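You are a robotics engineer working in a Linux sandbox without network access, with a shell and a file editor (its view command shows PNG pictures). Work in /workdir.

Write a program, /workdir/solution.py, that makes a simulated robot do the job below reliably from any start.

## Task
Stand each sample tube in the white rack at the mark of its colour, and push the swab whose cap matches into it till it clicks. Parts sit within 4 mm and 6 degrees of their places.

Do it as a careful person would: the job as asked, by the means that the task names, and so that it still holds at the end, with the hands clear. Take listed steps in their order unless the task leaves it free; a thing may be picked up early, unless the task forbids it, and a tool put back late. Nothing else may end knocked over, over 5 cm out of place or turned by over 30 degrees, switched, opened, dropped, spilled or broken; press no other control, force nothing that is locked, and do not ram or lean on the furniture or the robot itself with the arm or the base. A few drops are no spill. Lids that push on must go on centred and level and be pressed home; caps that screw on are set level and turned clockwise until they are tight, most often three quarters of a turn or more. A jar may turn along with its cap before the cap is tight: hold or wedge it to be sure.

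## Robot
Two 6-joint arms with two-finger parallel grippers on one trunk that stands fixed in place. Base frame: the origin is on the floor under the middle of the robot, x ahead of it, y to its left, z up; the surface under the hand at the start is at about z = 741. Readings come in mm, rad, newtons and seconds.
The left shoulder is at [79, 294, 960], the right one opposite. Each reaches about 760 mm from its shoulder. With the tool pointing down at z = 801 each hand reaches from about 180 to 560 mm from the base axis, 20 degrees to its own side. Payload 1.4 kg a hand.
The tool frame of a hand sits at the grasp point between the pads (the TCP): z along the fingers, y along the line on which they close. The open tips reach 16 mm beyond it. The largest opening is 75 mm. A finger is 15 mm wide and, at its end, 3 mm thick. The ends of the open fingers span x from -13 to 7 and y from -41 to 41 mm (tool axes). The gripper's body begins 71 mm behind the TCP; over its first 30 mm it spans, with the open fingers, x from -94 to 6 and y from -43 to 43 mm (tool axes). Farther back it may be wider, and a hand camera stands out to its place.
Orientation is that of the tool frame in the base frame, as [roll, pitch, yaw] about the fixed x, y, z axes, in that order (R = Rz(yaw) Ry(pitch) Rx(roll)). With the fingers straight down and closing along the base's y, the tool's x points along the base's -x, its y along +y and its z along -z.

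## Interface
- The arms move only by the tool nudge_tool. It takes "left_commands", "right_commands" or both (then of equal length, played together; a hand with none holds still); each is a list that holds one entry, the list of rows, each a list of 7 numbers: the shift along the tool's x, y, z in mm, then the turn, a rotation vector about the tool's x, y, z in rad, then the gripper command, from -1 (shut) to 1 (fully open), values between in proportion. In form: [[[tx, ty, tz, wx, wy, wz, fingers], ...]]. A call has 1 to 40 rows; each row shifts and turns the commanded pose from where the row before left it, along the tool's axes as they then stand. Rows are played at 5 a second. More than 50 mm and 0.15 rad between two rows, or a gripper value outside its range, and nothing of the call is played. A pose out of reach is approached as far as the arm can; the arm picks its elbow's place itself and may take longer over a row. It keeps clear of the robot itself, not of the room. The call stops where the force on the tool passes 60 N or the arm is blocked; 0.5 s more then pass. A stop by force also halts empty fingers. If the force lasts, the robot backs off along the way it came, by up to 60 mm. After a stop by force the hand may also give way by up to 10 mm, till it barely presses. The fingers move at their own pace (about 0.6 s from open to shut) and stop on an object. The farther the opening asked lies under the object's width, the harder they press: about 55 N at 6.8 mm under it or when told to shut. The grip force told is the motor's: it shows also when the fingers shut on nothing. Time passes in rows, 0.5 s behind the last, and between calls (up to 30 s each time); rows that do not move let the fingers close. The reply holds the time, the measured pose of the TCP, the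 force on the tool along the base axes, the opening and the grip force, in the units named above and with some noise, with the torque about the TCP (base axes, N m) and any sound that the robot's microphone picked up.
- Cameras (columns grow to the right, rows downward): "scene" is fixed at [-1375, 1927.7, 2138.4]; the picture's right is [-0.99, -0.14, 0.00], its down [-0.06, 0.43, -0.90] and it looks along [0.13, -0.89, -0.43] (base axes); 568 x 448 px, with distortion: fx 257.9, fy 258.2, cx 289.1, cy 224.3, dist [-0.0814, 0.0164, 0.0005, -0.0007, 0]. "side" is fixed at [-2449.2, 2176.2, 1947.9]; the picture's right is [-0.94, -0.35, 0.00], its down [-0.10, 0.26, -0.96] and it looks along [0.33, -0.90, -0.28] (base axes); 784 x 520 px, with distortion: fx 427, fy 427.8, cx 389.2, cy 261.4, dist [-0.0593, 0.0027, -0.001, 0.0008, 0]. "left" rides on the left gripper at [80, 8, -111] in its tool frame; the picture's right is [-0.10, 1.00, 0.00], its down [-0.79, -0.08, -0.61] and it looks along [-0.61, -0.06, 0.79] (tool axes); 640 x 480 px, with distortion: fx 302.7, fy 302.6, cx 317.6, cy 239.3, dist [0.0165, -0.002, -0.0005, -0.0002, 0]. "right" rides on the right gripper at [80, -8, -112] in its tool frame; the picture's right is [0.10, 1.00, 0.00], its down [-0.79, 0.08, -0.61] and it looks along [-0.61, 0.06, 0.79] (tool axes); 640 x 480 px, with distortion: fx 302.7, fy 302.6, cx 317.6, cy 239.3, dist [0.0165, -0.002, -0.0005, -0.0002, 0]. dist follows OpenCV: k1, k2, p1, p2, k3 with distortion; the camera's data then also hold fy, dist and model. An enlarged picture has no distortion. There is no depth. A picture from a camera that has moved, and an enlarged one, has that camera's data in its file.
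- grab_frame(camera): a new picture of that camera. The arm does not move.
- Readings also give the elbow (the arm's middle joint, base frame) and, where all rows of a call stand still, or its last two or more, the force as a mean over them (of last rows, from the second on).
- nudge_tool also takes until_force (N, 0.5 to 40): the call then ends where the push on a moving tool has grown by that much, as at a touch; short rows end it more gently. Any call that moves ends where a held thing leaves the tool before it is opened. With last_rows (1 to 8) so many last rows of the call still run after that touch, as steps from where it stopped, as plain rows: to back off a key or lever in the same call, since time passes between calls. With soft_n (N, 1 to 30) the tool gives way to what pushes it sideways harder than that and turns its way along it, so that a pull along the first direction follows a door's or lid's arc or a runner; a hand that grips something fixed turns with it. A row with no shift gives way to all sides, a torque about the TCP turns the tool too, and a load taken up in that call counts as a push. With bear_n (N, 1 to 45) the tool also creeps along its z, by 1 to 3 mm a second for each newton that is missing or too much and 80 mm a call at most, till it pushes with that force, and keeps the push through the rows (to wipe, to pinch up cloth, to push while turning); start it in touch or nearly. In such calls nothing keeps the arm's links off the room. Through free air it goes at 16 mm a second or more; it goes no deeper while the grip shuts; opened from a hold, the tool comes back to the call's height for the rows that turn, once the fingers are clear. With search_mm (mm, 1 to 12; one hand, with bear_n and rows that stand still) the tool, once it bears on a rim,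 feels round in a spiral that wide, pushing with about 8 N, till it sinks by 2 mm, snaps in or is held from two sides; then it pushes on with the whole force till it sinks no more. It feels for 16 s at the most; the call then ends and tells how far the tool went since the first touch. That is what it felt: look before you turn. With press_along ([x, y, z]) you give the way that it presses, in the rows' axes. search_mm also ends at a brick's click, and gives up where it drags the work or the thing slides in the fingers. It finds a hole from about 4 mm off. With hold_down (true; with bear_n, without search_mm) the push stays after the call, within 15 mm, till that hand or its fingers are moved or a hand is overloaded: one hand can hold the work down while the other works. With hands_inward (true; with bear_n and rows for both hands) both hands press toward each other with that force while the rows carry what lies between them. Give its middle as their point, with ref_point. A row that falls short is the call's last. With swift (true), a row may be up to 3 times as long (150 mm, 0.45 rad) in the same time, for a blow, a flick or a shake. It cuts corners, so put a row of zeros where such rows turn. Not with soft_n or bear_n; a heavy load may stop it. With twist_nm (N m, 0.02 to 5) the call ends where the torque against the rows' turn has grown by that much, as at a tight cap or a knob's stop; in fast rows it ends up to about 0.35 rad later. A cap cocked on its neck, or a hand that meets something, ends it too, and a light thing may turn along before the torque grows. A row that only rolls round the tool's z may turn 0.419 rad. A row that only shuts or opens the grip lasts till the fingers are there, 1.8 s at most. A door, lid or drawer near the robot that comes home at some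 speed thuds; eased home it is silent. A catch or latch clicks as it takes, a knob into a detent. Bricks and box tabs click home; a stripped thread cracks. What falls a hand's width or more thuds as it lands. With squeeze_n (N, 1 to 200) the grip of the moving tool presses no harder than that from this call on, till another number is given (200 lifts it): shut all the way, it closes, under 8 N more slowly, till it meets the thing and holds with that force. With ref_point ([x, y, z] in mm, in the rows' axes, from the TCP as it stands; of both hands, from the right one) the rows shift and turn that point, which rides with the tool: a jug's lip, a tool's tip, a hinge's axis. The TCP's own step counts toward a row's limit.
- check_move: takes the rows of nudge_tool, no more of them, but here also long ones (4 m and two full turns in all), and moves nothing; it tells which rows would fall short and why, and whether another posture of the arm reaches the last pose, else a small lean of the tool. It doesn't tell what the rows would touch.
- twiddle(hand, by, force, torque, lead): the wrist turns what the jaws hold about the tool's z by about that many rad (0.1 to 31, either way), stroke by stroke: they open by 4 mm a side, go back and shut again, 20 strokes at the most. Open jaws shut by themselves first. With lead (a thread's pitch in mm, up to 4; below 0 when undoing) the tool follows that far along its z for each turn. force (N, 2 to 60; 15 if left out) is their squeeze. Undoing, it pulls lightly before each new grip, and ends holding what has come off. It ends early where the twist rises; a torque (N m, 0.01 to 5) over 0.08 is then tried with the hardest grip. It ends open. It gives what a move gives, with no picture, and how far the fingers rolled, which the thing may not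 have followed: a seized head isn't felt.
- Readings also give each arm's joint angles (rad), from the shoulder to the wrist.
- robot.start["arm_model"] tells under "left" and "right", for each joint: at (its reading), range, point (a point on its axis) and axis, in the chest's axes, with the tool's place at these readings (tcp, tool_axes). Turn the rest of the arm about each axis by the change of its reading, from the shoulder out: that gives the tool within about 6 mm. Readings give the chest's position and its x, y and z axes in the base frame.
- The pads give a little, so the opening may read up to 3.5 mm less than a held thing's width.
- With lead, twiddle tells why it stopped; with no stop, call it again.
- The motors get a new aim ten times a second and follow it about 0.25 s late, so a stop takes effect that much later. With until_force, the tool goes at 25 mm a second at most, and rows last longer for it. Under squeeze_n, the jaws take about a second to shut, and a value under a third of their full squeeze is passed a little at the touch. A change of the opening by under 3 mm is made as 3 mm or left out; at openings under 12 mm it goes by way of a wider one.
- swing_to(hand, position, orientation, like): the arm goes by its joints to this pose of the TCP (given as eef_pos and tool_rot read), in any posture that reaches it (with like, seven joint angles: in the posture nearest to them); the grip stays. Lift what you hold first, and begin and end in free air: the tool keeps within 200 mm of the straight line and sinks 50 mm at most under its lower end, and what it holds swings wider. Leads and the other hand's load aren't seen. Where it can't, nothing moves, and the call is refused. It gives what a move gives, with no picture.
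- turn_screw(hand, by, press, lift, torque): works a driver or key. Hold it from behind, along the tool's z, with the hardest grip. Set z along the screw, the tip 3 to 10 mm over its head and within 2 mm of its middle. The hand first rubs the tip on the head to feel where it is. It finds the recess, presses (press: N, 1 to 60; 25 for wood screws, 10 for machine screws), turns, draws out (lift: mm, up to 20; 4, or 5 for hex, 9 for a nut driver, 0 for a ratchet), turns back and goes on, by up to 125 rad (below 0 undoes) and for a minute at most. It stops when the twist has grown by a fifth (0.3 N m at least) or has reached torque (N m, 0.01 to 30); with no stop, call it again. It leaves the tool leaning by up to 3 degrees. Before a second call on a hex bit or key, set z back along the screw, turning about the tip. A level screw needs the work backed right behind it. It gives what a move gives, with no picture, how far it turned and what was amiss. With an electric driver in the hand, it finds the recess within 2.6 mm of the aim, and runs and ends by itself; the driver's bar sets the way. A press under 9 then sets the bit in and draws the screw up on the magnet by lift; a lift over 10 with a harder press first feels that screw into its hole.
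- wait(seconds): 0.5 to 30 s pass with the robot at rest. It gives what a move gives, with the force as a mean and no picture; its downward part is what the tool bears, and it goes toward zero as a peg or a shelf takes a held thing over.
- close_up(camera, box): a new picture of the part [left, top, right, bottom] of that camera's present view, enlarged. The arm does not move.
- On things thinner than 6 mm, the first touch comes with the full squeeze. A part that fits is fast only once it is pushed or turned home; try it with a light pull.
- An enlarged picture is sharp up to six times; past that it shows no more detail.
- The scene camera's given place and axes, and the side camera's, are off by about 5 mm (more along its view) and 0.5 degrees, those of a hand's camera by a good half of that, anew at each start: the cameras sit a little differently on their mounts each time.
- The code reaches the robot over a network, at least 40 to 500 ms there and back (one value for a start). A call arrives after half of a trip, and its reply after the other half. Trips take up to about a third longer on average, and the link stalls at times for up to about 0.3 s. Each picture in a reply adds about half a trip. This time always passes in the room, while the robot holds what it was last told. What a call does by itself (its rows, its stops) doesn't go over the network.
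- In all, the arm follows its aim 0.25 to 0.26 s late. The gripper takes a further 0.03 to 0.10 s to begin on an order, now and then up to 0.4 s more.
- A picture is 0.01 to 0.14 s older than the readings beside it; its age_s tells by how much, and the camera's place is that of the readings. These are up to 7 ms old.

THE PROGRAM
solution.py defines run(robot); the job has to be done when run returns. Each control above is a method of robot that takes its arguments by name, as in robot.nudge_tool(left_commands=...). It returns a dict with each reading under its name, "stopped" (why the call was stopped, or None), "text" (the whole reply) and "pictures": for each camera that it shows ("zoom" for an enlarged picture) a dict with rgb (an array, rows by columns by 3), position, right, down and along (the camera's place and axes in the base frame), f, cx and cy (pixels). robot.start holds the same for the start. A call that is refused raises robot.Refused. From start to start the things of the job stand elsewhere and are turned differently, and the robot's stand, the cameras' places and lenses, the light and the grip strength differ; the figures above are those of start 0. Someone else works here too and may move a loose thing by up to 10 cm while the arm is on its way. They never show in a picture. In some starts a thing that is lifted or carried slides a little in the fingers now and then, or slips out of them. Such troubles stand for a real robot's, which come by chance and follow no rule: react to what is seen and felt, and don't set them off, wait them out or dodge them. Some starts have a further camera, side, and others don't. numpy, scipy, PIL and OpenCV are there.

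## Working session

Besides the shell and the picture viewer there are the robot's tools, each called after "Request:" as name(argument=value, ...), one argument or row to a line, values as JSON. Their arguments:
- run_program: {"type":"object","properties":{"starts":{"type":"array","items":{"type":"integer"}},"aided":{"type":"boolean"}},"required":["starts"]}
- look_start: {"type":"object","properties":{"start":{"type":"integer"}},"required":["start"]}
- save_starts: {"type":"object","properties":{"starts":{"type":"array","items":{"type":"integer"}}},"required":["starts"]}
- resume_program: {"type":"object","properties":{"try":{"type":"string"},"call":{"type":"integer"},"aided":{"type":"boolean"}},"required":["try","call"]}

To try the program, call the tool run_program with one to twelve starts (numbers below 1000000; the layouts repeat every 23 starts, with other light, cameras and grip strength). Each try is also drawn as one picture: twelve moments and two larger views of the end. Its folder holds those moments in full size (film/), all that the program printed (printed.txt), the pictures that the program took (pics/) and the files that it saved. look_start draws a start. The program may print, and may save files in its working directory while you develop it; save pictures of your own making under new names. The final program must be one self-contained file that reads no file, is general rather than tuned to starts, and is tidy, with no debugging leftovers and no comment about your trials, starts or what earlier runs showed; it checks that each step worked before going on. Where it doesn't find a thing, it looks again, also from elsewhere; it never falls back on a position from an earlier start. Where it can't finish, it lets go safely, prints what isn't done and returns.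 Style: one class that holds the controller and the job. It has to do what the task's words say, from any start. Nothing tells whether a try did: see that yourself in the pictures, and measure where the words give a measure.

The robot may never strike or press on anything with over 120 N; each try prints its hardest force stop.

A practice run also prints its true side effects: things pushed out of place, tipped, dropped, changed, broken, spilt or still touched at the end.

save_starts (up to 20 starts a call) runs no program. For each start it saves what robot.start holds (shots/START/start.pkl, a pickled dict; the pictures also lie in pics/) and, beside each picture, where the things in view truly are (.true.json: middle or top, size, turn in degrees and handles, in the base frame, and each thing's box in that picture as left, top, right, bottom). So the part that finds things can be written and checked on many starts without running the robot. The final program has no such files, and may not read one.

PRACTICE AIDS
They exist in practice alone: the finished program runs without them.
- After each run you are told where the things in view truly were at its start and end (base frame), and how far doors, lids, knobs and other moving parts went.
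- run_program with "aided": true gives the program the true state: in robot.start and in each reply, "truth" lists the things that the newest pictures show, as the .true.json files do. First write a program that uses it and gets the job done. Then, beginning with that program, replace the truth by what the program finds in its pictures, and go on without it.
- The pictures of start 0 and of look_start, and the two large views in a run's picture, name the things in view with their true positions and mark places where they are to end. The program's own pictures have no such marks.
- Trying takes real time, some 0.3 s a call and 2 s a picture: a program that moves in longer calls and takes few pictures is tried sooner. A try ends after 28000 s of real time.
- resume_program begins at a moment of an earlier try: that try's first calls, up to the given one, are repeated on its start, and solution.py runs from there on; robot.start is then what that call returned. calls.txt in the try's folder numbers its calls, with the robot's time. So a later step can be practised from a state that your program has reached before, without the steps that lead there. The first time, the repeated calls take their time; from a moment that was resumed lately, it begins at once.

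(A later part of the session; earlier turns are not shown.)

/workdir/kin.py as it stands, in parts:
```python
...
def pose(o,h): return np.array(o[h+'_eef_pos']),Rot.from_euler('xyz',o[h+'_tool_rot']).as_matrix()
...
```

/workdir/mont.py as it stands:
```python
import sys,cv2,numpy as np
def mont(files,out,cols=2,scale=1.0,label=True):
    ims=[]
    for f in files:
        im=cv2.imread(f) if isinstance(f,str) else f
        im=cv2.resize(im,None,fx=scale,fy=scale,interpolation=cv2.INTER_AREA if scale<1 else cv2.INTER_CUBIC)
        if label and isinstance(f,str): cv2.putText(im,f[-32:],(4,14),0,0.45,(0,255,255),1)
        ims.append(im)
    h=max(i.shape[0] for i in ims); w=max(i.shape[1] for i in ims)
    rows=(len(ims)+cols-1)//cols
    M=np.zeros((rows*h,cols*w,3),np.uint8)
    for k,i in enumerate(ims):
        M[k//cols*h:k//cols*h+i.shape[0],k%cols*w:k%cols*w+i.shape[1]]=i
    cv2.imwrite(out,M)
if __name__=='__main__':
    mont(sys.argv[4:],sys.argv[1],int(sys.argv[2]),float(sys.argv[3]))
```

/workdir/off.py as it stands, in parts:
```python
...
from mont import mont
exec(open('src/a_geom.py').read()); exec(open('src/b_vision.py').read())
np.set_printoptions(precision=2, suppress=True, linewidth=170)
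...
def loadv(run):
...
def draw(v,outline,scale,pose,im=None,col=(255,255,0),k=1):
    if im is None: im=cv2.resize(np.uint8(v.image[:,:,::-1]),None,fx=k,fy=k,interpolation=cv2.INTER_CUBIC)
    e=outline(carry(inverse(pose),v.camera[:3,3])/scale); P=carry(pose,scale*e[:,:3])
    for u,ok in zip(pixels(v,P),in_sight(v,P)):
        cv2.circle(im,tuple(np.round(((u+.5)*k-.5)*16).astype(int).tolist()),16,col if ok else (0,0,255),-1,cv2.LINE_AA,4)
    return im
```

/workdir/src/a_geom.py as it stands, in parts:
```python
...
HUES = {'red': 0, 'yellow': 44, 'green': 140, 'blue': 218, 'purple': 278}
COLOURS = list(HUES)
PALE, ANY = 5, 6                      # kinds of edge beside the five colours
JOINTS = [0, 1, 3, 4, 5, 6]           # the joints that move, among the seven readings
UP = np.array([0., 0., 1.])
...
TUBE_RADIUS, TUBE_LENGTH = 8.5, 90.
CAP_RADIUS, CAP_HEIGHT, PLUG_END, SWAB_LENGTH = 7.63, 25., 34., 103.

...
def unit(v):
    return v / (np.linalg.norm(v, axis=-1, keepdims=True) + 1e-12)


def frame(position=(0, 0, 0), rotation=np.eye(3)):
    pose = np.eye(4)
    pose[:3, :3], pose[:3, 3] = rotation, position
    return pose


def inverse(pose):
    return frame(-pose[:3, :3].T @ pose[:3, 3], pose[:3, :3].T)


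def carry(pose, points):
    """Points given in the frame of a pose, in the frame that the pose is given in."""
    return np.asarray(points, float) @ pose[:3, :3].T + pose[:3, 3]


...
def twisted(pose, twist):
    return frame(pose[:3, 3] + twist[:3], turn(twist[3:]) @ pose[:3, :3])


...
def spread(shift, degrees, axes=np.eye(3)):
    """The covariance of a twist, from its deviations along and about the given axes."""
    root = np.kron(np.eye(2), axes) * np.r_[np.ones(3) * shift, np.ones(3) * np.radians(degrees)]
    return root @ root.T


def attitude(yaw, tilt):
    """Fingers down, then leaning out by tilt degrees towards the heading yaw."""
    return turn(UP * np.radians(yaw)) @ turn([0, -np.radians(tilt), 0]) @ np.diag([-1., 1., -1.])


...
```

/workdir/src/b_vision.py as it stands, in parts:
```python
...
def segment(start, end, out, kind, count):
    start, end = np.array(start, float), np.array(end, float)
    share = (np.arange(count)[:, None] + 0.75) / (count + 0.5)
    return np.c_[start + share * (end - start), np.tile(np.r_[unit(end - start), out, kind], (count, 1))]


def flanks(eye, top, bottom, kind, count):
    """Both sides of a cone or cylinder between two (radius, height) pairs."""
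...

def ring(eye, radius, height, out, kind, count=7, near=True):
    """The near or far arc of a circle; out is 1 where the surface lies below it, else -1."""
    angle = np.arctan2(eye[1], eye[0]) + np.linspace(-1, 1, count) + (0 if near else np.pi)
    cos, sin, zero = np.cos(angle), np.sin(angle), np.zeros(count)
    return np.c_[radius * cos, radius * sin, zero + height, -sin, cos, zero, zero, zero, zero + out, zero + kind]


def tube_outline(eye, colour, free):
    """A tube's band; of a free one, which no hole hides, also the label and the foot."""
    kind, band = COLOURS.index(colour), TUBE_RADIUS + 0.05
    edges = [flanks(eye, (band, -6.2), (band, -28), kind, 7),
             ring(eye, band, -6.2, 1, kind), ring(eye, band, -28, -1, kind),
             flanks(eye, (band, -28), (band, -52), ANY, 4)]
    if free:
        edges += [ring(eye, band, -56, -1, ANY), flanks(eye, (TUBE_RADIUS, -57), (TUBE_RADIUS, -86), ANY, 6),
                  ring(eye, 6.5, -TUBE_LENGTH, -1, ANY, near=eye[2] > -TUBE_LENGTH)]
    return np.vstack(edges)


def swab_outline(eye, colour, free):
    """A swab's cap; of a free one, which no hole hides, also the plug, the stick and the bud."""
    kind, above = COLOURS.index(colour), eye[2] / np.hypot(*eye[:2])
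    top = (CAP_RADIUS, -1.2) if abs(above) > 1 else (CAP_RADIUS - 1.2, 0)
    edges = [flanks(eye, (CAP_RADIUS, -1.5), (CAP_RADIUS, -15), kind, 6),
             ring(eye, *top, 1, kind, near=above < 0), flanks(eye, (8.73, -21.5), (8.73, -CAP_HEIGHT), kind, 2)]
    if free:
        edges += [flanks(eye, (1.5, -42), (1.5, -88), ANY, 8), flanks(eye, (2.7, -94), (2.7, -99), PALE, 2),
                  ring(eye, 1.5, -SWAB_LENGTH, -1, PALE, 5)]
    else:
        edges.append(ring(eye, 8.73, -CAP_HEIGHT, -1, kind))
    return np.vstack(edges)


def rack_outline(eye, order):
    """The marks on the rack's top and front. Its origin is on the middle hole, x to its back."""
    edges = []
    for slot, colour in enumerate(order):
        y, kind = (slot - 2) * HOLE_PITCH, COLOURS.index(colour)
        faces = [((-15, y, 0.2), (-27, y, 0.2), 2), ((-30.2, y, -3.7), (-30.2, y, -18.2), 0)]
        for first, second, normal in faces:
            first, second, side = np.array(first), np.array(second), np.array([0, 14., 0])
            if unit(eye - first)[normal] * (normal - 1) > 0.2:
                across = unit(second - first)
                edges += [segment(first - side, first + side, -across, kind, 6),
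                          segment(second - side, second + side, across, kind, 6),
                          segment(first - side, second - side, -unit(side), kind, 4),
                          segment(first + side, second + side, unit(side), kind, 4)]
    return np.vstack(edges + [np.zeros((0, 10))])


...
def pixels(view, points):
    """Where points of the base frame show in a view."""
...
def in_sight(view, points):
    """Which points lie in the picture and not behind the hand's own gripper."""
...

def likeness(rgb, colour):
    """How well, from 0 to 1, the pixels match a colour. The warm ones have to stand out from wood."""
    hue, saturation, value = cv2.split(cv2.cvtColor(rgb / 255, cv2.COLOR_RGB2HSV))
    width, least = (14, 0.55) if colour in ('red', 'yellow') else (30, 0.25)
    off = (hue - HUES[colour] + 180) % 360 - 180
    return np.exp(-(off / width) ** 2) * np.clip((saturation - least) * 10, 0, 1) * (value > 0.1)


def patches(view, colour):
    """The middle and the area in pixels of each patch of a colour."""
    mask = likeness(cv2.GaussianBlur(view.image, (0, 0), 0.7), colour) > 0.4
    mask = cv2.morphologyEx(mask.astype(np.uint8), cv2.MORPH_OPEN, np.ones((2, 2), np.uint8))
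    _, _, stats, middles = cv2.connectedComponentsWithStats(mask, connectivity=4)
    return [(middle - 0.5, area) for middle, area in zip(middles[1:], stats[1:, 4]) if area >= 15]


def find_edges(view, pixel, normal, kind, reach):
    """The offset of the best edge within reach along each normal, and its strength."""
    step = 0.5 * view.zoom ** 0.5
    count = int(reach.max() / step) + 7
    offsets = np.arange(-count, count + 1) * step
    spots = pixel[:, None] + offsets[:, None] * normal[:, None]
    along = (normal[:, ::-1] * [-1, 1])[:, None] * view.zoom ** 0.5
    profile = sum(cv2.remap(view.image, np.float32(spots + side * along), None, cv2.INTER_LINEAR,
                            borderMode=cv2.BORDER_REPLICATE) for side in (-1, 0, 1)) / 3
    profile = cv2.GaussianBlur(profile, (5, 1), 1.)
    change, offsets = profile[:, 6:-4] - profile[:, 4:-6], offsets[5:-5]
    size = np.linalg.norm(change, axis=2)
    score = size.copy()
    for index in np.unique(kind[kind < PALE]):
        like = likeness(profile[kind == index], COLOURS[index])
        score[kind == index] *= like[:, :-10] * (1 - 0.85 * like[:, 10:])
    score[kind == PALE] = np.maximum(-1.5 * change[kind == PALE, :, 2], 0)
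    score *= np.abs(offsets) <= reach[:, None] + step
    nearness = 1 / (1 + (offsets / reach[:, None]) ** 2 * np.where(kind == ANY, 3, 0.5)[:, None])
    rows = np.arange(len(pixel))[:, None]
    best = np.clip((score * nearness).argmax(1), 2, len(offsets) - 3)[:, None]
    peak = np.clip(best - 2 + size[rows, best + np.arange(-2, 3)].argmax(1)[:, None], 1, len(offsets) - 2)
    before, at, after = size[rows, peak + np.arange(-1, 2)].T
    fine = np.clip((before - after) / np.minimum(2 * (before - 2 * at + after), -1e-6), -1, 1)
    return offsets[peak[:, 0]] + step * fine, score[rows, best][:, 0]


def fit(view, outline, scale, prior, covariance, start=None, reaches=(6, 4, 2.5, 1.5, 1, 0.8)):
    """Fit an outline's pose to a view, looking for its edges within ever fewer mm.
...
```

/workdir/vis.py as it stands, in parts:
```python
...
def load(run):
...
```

View /workdir/tmp/m1.png

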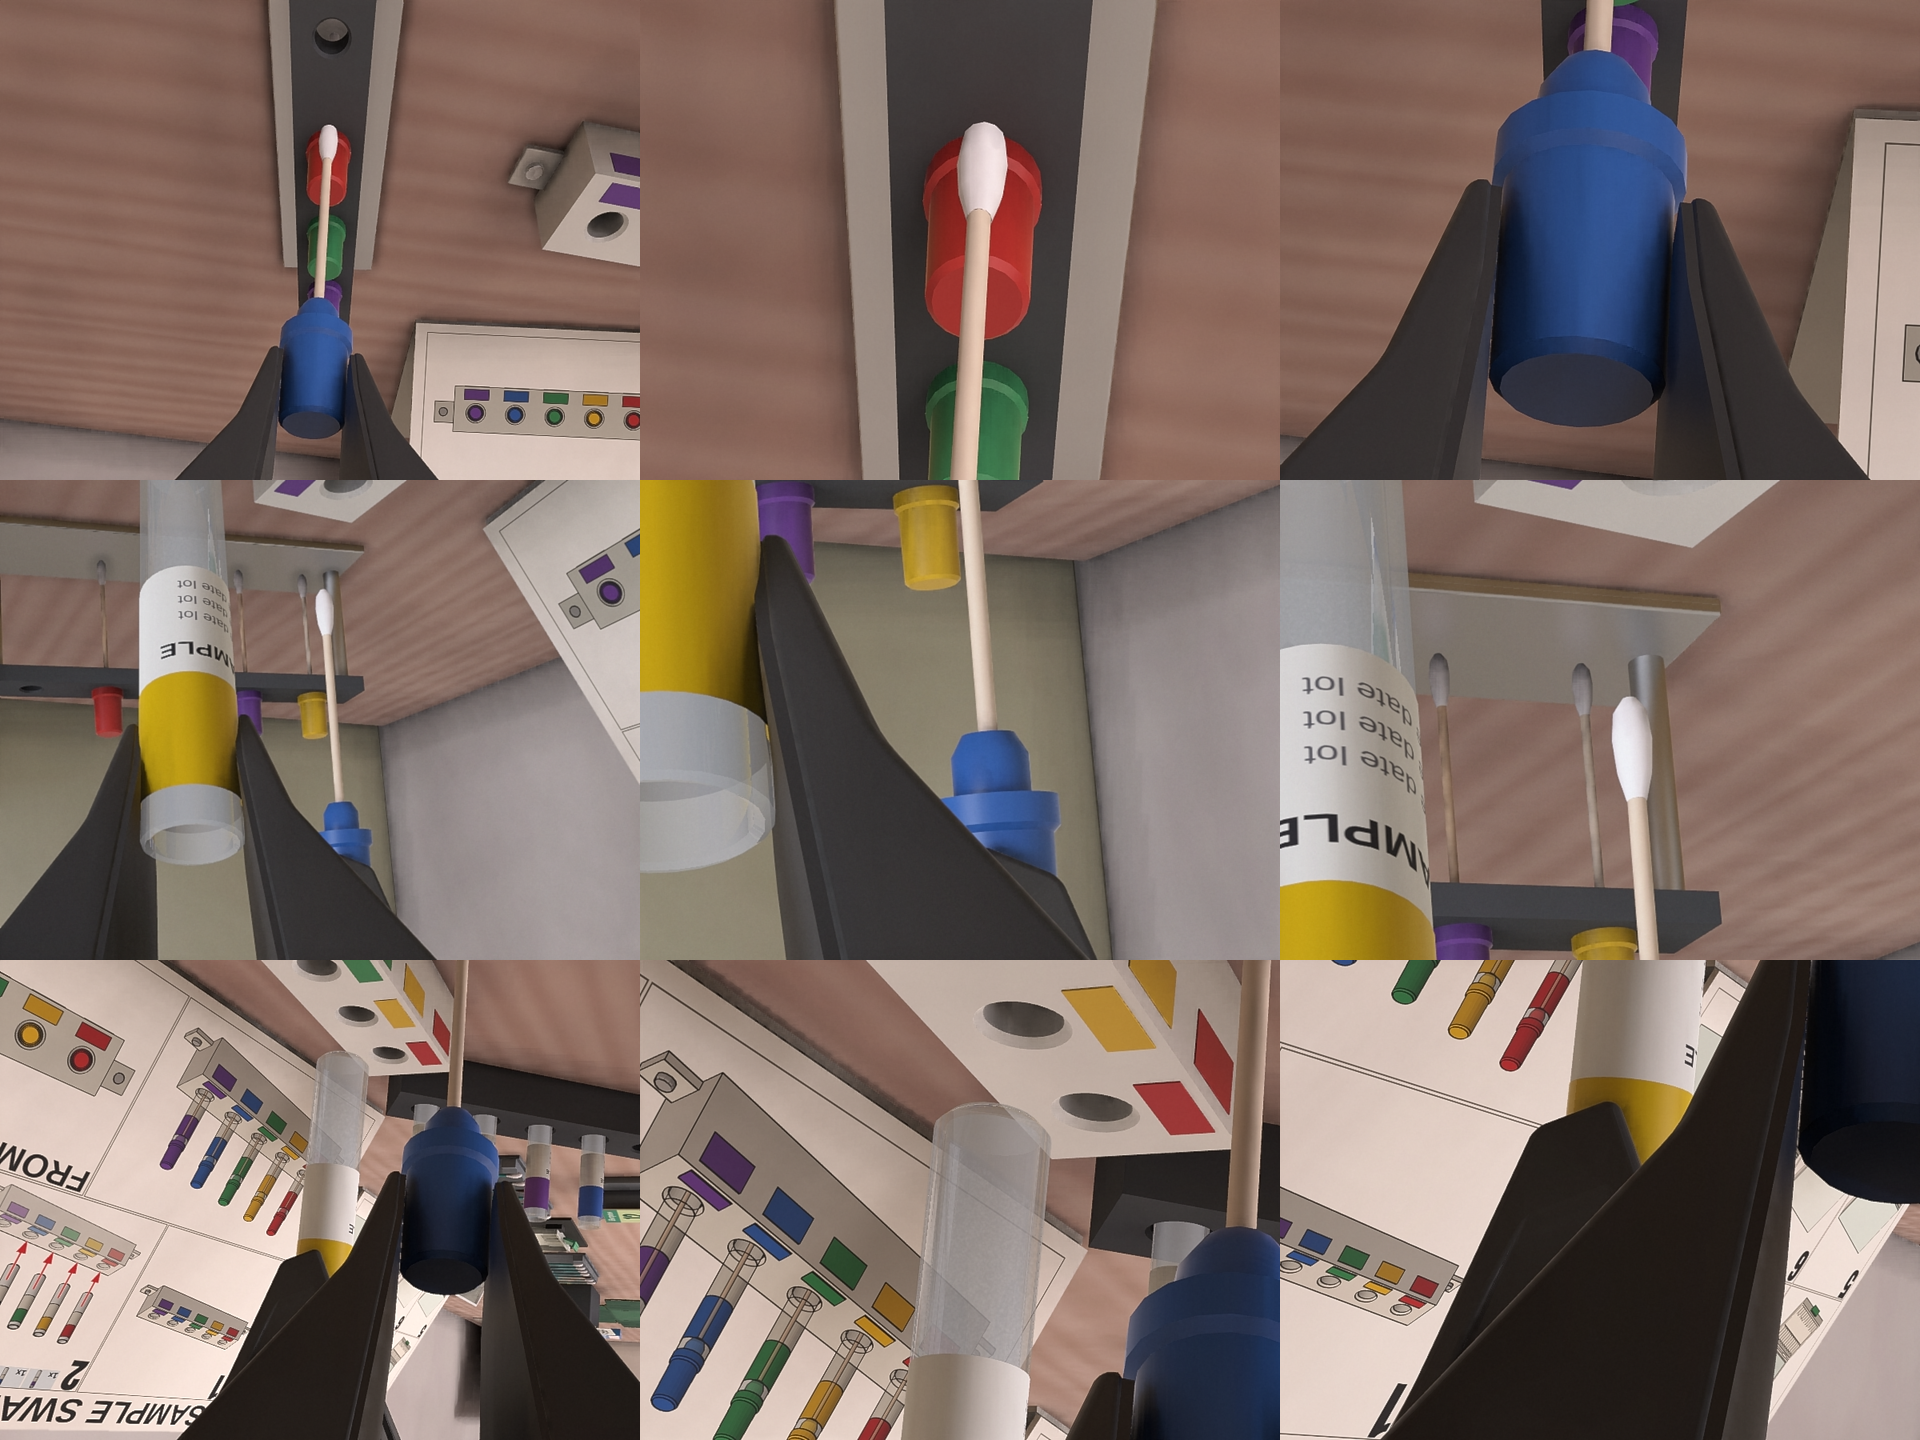

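```bash
cd /workdir && cat > t12.py <<'EOF'
from off import *
import glob,json
A=[]
for k in range(12):
    T={}
    for f in glob.glob(f'shots/{k}/pics/*.true.json'):
        for t in json.load(open(f))['things']: T[t['name']]=t
    tu=[t for n,t in T.items() if 'banded' in n]; sw=[t for n,t in T.items() if 'capped' in n]; b=T['grey tube block']; st=T['swab stand']
    A.append([np.mean([t['size'][2] for t in tu]),np.mean([t['size'][2] for t in sw]),b['size'][1],st['size'][1],st['size'][2],np.mean([t['foot_top_z'][1] for t in tu])-b['foot_top_z'][0],np.mean([t['foot_top_z'][1] for t in sw])-b['foot_top_z'][0]])
A=np.array(A); print(A.T); print(A.mean(0)/A[:,0].mean()*90)
L,V=loadv('008_start0'); L6,V6=loadv('006_start0')
def swab(eye,g):
    k=3; above=eye[2]/np.hypot(*eye[:2])
    return np.vstack([flanks(eye,(g['cr'],-1.5),(g['cr'],-19),k,8),ring(eye,g['cr']-g['cc'],0,1,ANY,near=above<0),flanks(eye,(g['fr'],-21.5),(g['fr'],-25),k,3),
      flanks(eye,(g['pr'],-27),(g['pr'],-30.5),k,2),ring(eye,g['er'],-g['pe'],-1,k) if above<.7 else ring(eye,g['pr'],-g['ps'],-1,k),ring(eye,g['fr'],-g['f1'],-1,ANY),
      flanks(eye,(g['sr'],-42),(g['sr'],-85),ANY,10),flanks(eye,(g['br'],-94.5),(g['br'],-98),PALE,2),ring(eye,g['tr'],-g['L'],-1,PALE,3)])
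def tube(eye,g):
    k=1; r=g['r']
    return np.vstack([flanks(eye,(r,-6.2),(r,-28),k,7),ring(eye,r,-g['b0'],1,k),ring(eye,r,-g['b1'],-1,k),flanks(eye,(g['lr'],-28),(g['lr'],-52),ANY,6),ring(eye,r,-g['l1'],-1,ANY),
      flanks(eye,(g['tr'],-57),(g['tr'],-86),ANY,6),ring(eye,g['fr'],-g['L'],-1,ANY),ring(eye,g['rr'],0,1,ANY,near=False)])
def resid(v,shape,g,T,reach):
    e=shape(carry(inverse(T),v.camera[:3,3])/1.005,g); P=carry(T,1.005*e[:,:3]); ok=in_sight(v,P); x=pixels(v,P)
    t=pixels(v,P+.1*e[:,3:6]@T[:3,:3].T)-x; n=unit(t[:,::-1]*[-1,1]); n*=np.sign(((pixels(v,P+.1*e[:,6:9]@T[:3,:3].T)-x)*n).sum(1))[:,None]
    sp=np.maximum(reach*v.focal[0]/np.linalg.norm(P-v.camera[:3,3],axis=1),1.5); off,st=find_edges(v,x,n,e[:,9].astype(int),sp)
    return x+n*off[:,None],n,ok&(st>3),sp
from scipy.optimize import least_squares
def joint(shape,g0,sig,groups):
    keys=list(g0); g=dict(g0); Ts=[T for vs,T in groups]
    for reach in (3,2,2,1.5,1,1,.7,.5,.5):
        M=[[resid(v,shape,g,T,reach) for v in vs] for (vs,_),T in zip(groups,Ts)]
        def f(x):
            gg={k:g[k]+x[i] for i,k in enumerate(keys)}; r=[[(gg[k]-g0[k])/sig.get(k,.5)*.3 for k in keys],x[len(keys):]*.02]
            for j,(vs,_) in enumerate(groups):
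                T=twisted(Ts[j],x[len(keys)+6*j:][:6]/[1,1,1,60,60,60])
                for v,(y,n,ok,sp) in zip(vs,M[j]):
                    P=carry(T,1.005*shape(carry(inverse(T),v.camera[:3,3])/1.005,gg)[:,:3]); r.append((((pixels(v,P)-y)*n).sum(1)/v.zoom**.5)[ok])
            return np.concatenate(r)
        s=least_squares(f,np.zeros(len(keys)+6*len(groups)),loss='cauchy',f_scale=reach*.6,max_nfev=15); x=s.x
        g={k:g[k]+x[i] for i,k in enumerate(keys)}; Ts=[twisted(T,x[len(keys)+6*j:][:6]/[1,1,1,60,60,60]) for j,T in enumerate(Ts)]
    print({k:round(float(a),2) for k,a in g.items()},np.median(np.abs(s.fun)))
    for (vs,_),T in zip(groups,Ts): H=inverse(vs[0].tool)@T; print(H[:3,3],np.degrees(np.arctan2(-H[0,2],-H[2,2])))
    return [draw(v,lambda e:shape(e,g),1.005,T) for (vs,_),T in zip(groups,Ts) for v in vs]
def own(v,pos,a=25): return v.tool@frame(pos,attitude(0,a).T)
def two(v,u0,u1,z0,z1,d):
    r=[unit(v.camera[:3,:3]@np.r_[(np.array(u)-v.centre)/v.focal,1]) for u in(u0,u1)]; c=v.camera[:3,3]
    a=c+r[0]*d; b=c+r[1]*(np.hypot(*(a-c)[:2])/np.hypot(*r[1][:2])); z=unit(a-b); x=unit(np.cross([0,1,0],z))
    return frame(a-z*z0,np.c_[x,np.cross(z,x),z])
for i in(11,12,13,15,16,17): V[i].masked=False
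gs=dict(cr=7.63,cc=1.2,fr=8.73,f1=25,pr=5.9,ps=30.6,er=4,pe=34,sr=1.5,br=3,tr=1.3,L=103.)
ims=joint(swab,gs,dict(L=.05,cr=.05,fr=.05,f1=.1),[([V[7],V[8],V[9]],own(V[7],[-1.5,0,-.5],25)),([V[11],V[12],V[13]],two(V[11],(344,352),(324,109),-25,-103,268)),([V6[22],V6[23]],own(V6[22],[-3.4,0,-4.9],24))])
gt=dict(r=8.55,b0=6.2,b1=28,lr=8.55,l1=52,tr=8.5,fr=6.5,L=90,rr=8.5)
ims+=joint(tube,gt,dict(L=.05,r=.03,l1=2,fr=1),[([V6[14],V6[15]],own(V6[14],[-4.7,-.2,-10],24)),([V[19]],own(V[19],[-3.7,-.2,-8],25)),([V[15],V[16],V[17]],two(V[15],(326,290),(341,96),-28,-90,290))])
mont(ims,'tmp/m1.png',4,.75)
EOF
python t12.py
```

```text
Traceback (most recent call last):
  File "/workdir/t12.py", line 8, in <module>
    tu=[t for n,t in T.items() if 'banded' in n]; sw=[t for n,t in T.items() if 'capped' in n]; b=T['grey tube block']; st=T['swab stand']
                                                                                                  ~^^^^^^^^^^^^^^^^^^^
KeyError: 'grey tube block'
```

View /workdir/tmp/m1.png

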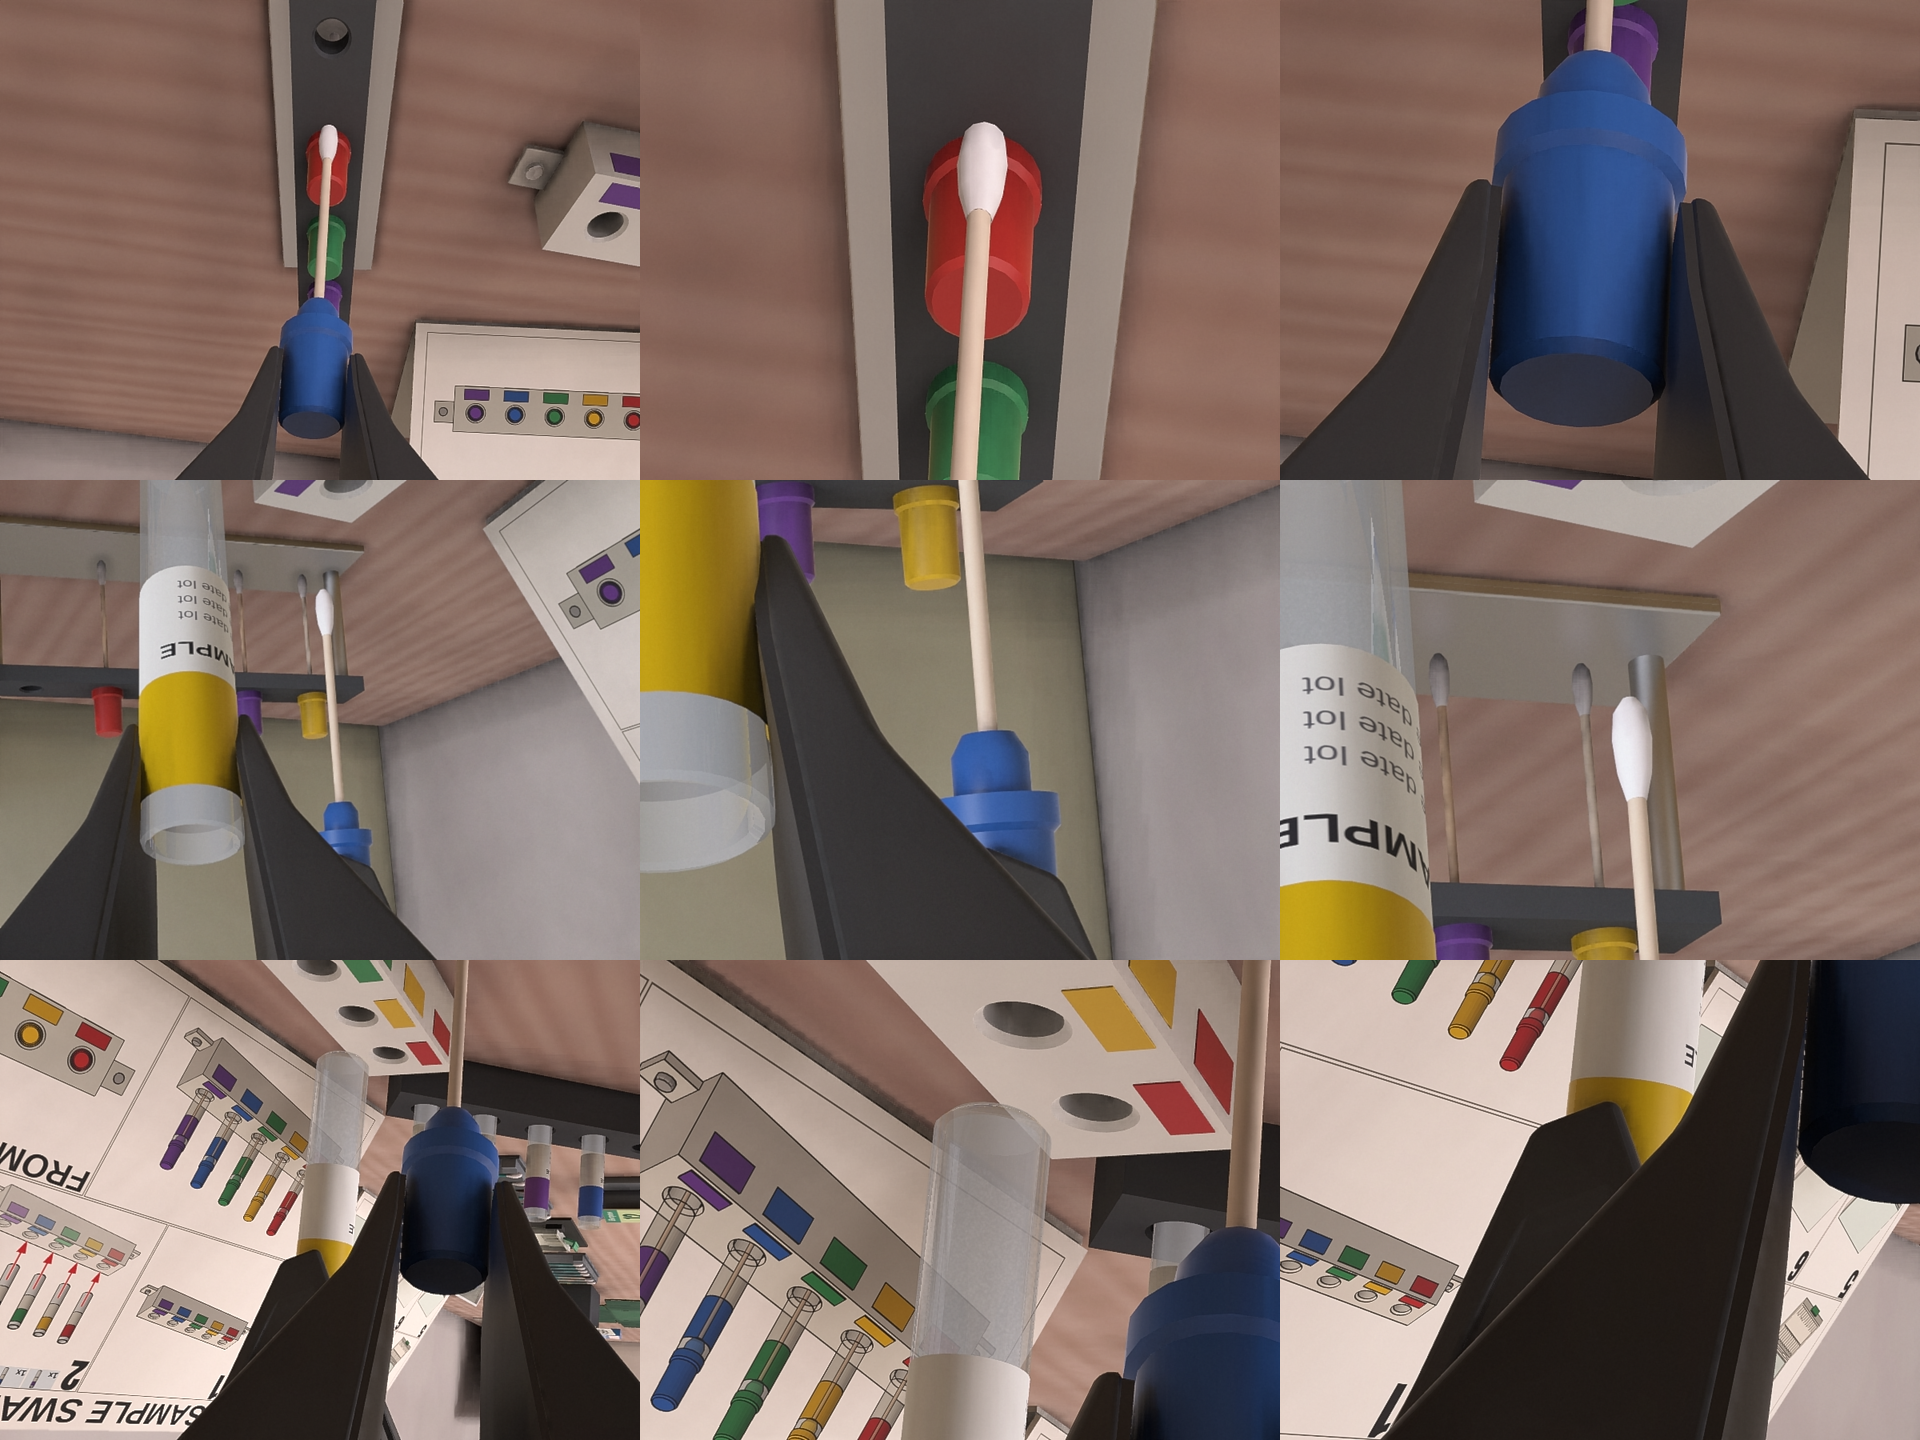

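```bash
cd /workdir && python - <<'EOF'
s=open('t12.py').read()
s=s.replace("; b=T['grey tube block']; st=T['swab stand']","; b=T.get('grey tube block'); st=T.get('swab stand')\n    if not(b and st and tu and sw): continue")
open('t12.py','w').write(s)
EOF
python t12.py
```

```text
[[ 90.  86.  88.  84.]
 [104.  98. 101.  96.]
 [217. 206. 212. 201.]
 [225. 214. 220. 208.]
 [ 85.  81.  83.  79.]
 [ 95.  91.  93.  88.]
 [110. 105. 108. 102.]]
[ 90.   103.19 216.21 224.22  84.83  94.91 109.91]
{'cr': 7.64, 'cc': 1.09, 'fr': 8.75, 'f1': 25.05, 'pr': 6.4, 'ps': 30.6, 'er': 3.61, 'pe': 34.17, 'sr': 1.27, 'br': 2.69, 'tr': 2.29, 'L': 102.99} 0.09278595416210314
[-1.57 -0.39 -1.11] 24.05105231936627
[-100.8    38.86   67.74] 43.7118201911317
[-3.58 -0.26 -6.27] 24.105678976652822
{'r': 9.13, 'b0': 6.65, 'b1': 29.83, 'lr': 9.07, 'l1': 55.29, 'tr': 8.97, 'fr': 10.03, 'L': 90.0, 'rr': 8.62} 0.06760524850442921
[-9.38 -0.55 -4.9 ] 25.51418729376796
[-8.84 -0.81 -3.96] 24.316877665890747
[-97.76 -33.99  92.35] 43.74752252696437
```

```bash
cd /workdir && sed -i 's/dict(L=.05,r=.03,l1=2,fr=1)/dict(L=.3,r=.003,b1=.01,l1=2,fr=1)/; s/^mont(ims.*/mont([ims[i] for i in (1,2,4,5,9,12)],"tmp\/m1.png",3,1)/; s/fr=6.5,L=90/fr=7,L=90/; s/l1=52,/l1=51.8,/' t12.py && python t12.py | tail -8
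```

```text
{'cr': 7.64, 'cc': 1.09, 'fr': 8.75, 'f1': 25.05, 'pr': 6.4, 'ps': 30.6, 'er': 3.61, 'pe': 34.17, 'sr': 1.27, 'br': 2.69, 'tr': 2.29, 'L': 102.99} 0.09278595416210314
[-1.57 -0.39 -1.11] 24.05105231936627
[-100.8    38.86   67.74] 43.7118201911317
[-3.58 -0.26 -6.27] 24.105678976652822
{'r': 8.55, 'b0': 6.24, 'b1': 28.0, 'lr': 8.5, 'l1': 51.86, 'tr': 8.42, 'fr': 8.32, 'L': 88.13, 'rr': 8.14} 0.07230584446854112
[ -3.82  -0.09 -11.49] 25.466682326680466
[ -3.42  -0.34 -10.47] 24.37405534616308
[-86.92 -32.4   79.92] 44.211332210421176
```

View /workdir/tmp/m1.png

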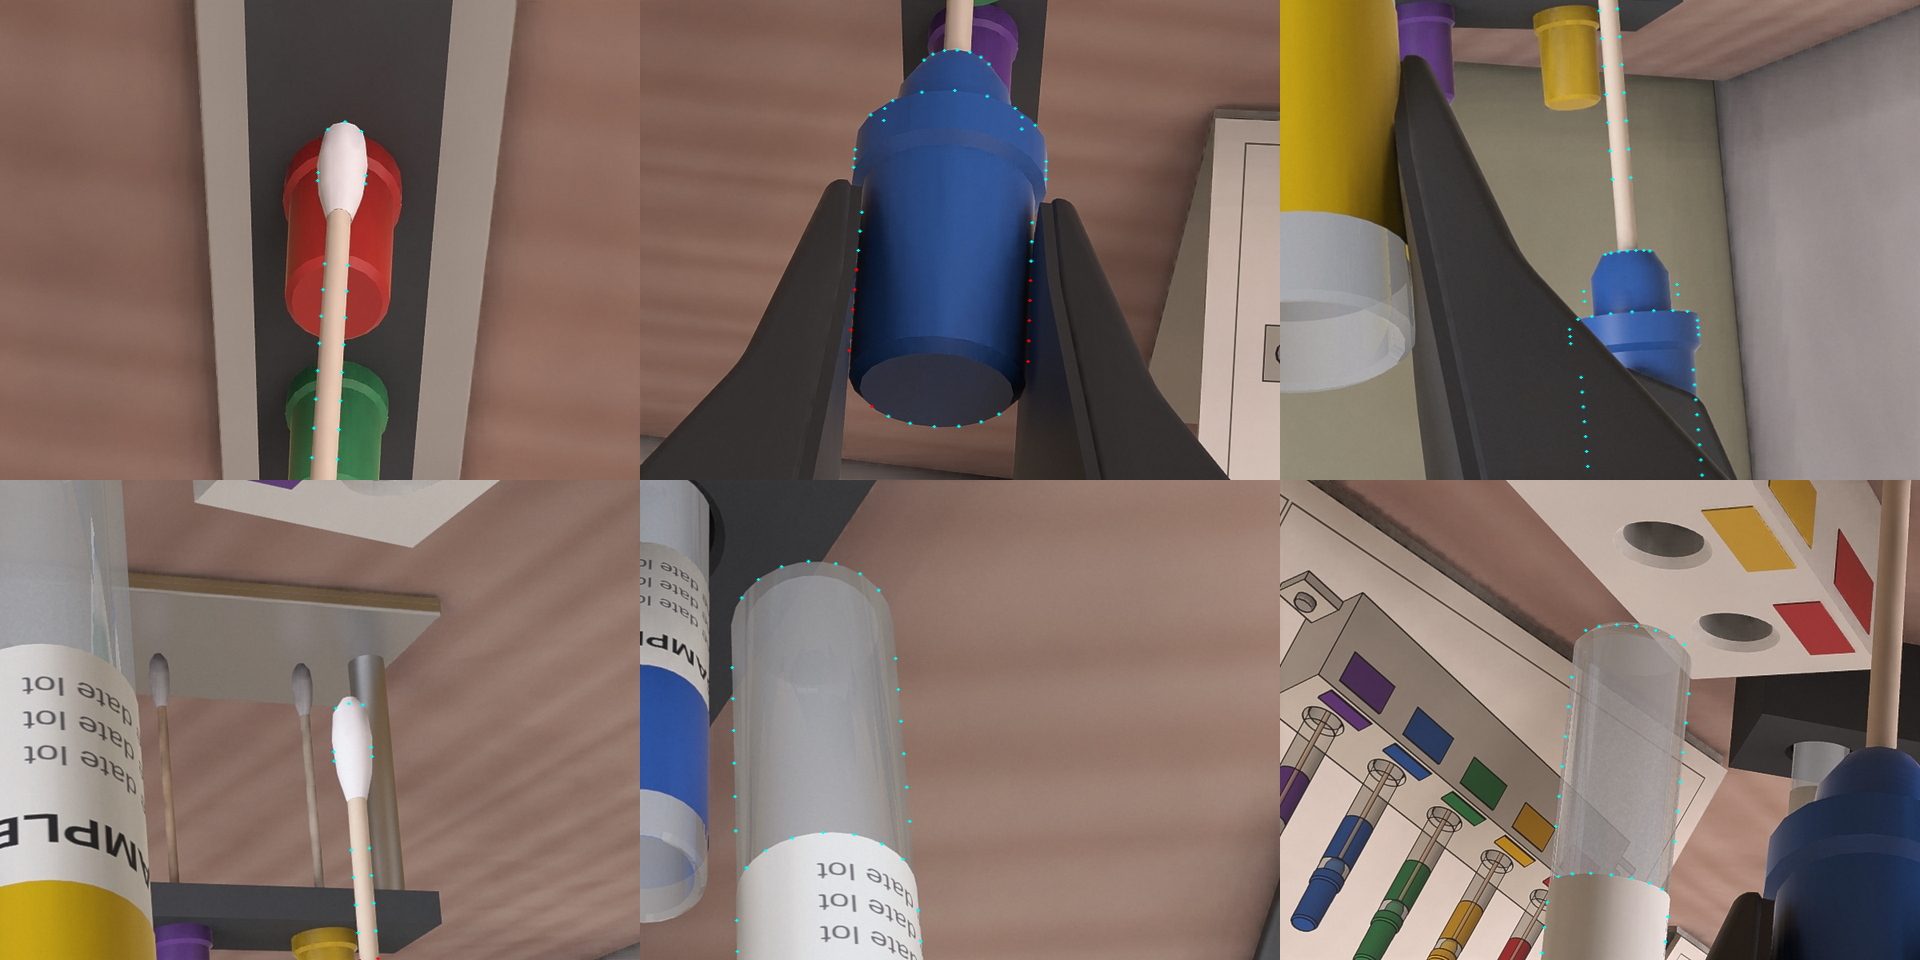

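```bash
cd /workdir && python - <<'EOF'
s=open('src/a_geom.py').read()
s=s.replace("PALE, ANY = 5, 6                      # kinds of edge beside the five colours","DARK, PALE, ANY = 5, 6, 7             # kinds of edge beside the five colours")
s=s.replace("7.63, 25., 34., 103.","7.63, 25., 34.2, 103.3")
open('src/a_geom.py','w').write(s)
s=open('src/b_vision.py').read()
a=s.index('def ring('); b=s.index('def rack_outline')
s=s[:a]+'''def ring(eye, radius, height, out, kind, count=7, near=True):
    """The near or far arc of a circle; out is 1 where the surface lies below it, else -1."""
    angle = np.arctan2(eye[1], eye[0]) + (np.arange(count) - (count - 1) / 2) / 3 + (0 if near else np.pi)
    cos, sin, zero = np.cos(angle), np.sin(angle), np.zeros(count)
    return np.c_[radius * cos, radius * sin, zero + height, -sin, cos, zero, zero, zero, zero + out, zero + kind]


def end(eye, circles, out, kind, count=7):
    """The rim that bounds a rounded end, out of its (radius, height) circles; out is 1 at the top."""
    rise = (eye[2] - circles[0][1]) / np.hypot(*eye[:2])
    radius, height = max(circles, key=lambda circle: circle[0] * abs(rise) + circle[1] * out)
    return ring(eye, radius, height, out, kind, count, near=rise * out < 0)


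def tube_outline(eye, colour, free):
    """A tube's band and label; of a free one, which no hole hides, also the foot."""
    kind, band = COLOURS.index(colour), TUBE_RADIUS + 0.05
    edges = [flanks(eye, (band, -6.2), (band, -28), kind, 7), flanks(eye, (TUBE_RADIUS, -28), (TUBE_RADIUS, -51), ANY, 4),
             ring(eye, band, -6.2, 1, kind), ring(eye, band, -28, -1, kind)]
    if free:
        edges += [ring(eye, band, -51.9, -1, ANY), flanks(eye, (8.42, -53), (8.42, -87), ANY, 6),
                  end(eye, [(8.35, -88.1), (6.5, -TUBE_LENGTH)], -1, ANY)]
    return np.vstack(edges)


def swab_outline(eye, colour, free):
    """A swab's cap; of a free one, which no hole hides, also the plug, the stick and the bud."""
    kind = COLOURS.index(colour)
    edges = [flanks(eye, (CAP_RADIUS, -1.5), (CAP_RADIUS, -17), kind, 6), flanks(eye, (8.74, -21.5), (8.74, -CAP_HEIGHT), kind, 2),
             end(eye, [(CAP_RADIUS, -1.1), (6.53, 0)], 1, kind)]
    if not free:
        return np.vstack(edges + [ring(eye, 8.74, -CAP_HEIGHT, -1, kind)])
    return np.vstack(edges + [ring(eye, 8.74, -CAP_HEIGHT, -1, ANY), end(eye, [(5.25, -30.6), (3.6, -PLUG_END)], -1, kind, 5),
                              flanks(eye, (1.27, -42), (1.27, -84), ANY, 6), flanks(eye, (2.7, -94), (2.7, -99), PALE, 2),
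                              end(eye, [(1.4, -SWAB_LENGTH)], -1, PALE, 5)])


def finger_outline(opening, g=(0, 0, 3.3, 8.5, 16)):
    """The ends of both fingers as their own camera sees them, in the tool's frame."""
    edges = []
    for side in (-1, 1):
        y, out = side * opening / 2, np.array([0., side, 0.])
        edges += [segment((-7, y + side * g[0], 13), (-9, y + side * g[1], -2), -out, DARK, 6),
                  segment((6, y + side * g[2], 14), (7, y + side * g[3], -4), out, DARK, 6),
                  segment((5, y + side * 0.6, g[4]), (5, y + side * 2.2, g[4]), UP, DARK, 3)]
    return np.vstack(edges)


'''+s[b:]
a=s.index('def likeness('); b=s.index('def patches')
s=s[:a]+'''def likeness(rgb, kind):
    """How well, from 0 to 1, the pixels match a colour. The warm ones have to stand out from wood."""
    hue, saturation, value = cv2.split(cv2.cvtColor(rgb / 255, cv2.COLOR_RGB2HSV))
    if kind == DARK:
        return np.clip((0.42 - value) * 8, 0, 1) * np.clip((0.1 - saturation * value) * 25, 0, 1)
    width, least = (14, 0.55) if HUES[COLOURS[kind]] < 90 else (30, 0.25)
    off = (hue - HUES[COLOURS[kind]] + 180) % 360 - 180
    return np.exp(-(off / width) ** 2) * np.clip((saturation - least) * 10, 0, 1) * np.clip(value * 20 - 1, 0, 1)


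'''+s[b:]
s=s.replace("likeness(cv2.GaussianBlur(view.image, (0, 0), 0.7), colour)","likeness(cv2.GaussianBlur(view.image, (0, 0), 0.7), COLOURS.index(colour))").replace("likeness(profile[kind == index], COLOURS[index])","likeness(profile[kind == index], index)")
open('src/b_vision.py','w').write(s)
EOF
cat > t13.py <<'EOF'
from off import *
g=np.array([0,0,3.3,8.5,16.]); data=[]
for st in range(23,35):
    L,V=loadv(f'005_start{st}')
    for v in V:
        if v.zoom==1:
            v.masked=False; v.st=st; v.image=v.image[:300].copy(); data.append(v)
def run(g,show=False):
    R={}; res=[]
    for v in data:
        o=lambda e:finger_outline(75,g)
        r=fit(v,o,1,v.tool,spread(3,.1),reaches=(8,6,4,2.5,1.5,1))
        d=(inverse(v.tool)@r.pose)[:3,3]; R.setdefault((v.st,v.hand),[]).append(np.r_[d,r.share]); v.r=r
        if r.share>.6:
            e=o(0); P=carry(r.pose,e[:,:3]); x=pixels(v,P); t=pixels(v,P+.1*e[:,3:6]@r.pose[:3,:3].T)-x; n=unit(t[:,::-1]*[-1,1]); ou=(pixels(v,P+.1*e[:,6:9]@r.pose[:3,:3].T)-x)/.1; sg=(ou*n).sum(1); n*=np.sign(sg)[:,None]
            off,stn=find_edges(v,x,n,e[:,9].astype(int),np.full(len(x),2.5)); res.append(np.where(stn>3,off/np.abs(sg),np.nan))
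    M={k:np.median(np.array(a),0) for k,a in R.items()}
    if show:
        for k,a in R.items(): a=np.array(a); print(k,M[k],'dev',np.abs(a[:,:3]-M[k][:3]).max(1).round(1),a[:,3])
    m=np.array(list(M.values())); print('mean',m.mean(0),'sd',m.std(0),len(res)); 
    res=np.nanmedian(res,0).reshape(2,15); print(res)
    return res.mean(0),m
for it in range(4):
    r,m=run(g,it==3)
    a=np.polyfit((np.arange(6)+.75)/6.5,r[:6],1); g[0]-=a[1]; g[1]-=a[0]+a[1]
    a=np.polyfit((np.arange(6)+.75)/6.5,r[6:12],1); g[2]+=a[1]; g[3]+=a[0]+a[1]; g[4]+=r[12:].mean(); print('g',g)
mont([draw(v,lambda e:finger_outline(75,g),1,v.r.pose,k=3)[480:780,600:1320] for v in data[2::11][:8]],'tmp/m1.png',2,1)
EOF
python t13.py
```

```text
mean [-3.33 -1.23  4.86  0.36] sd [2.39 2.25 3.19 0.03] 0
numpy/lib/_nanfunctions_impl.py:1214: RuntimeWarning: Mean of empty slice
  return np.nanmean(a, axis, out=out, keepdims=keepdims)
Traceback (most recent call last):
  File "/workdir/t13.py", line 24, in <module>
    r,m=run(g,it==3)
        ~~~^^^^^^^^^
  File "/workdir/t13.py", line 21, in run
    res=np.nanmedian(res,0).reshape(2,15); print(res)
ValueError: cannot reshape array of size 1 into shape (2,15)
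```

```bash
cd /workdir && cat > t14.py <<'EOF'
from off import *
ims=[]
for st in range(23,29):
    L,V=loadv(f'005_start{st}'); v=V[3+(st%2)*3]; v.masked=False
    ims.append(draw(v,lambda e:finger_outline(75),1,v.tool,k=3)[480:800,600:1320])
mont(ims,'tmp/m1.png',2,1)
EOF
python t14.py
```

```text
(no output)
```

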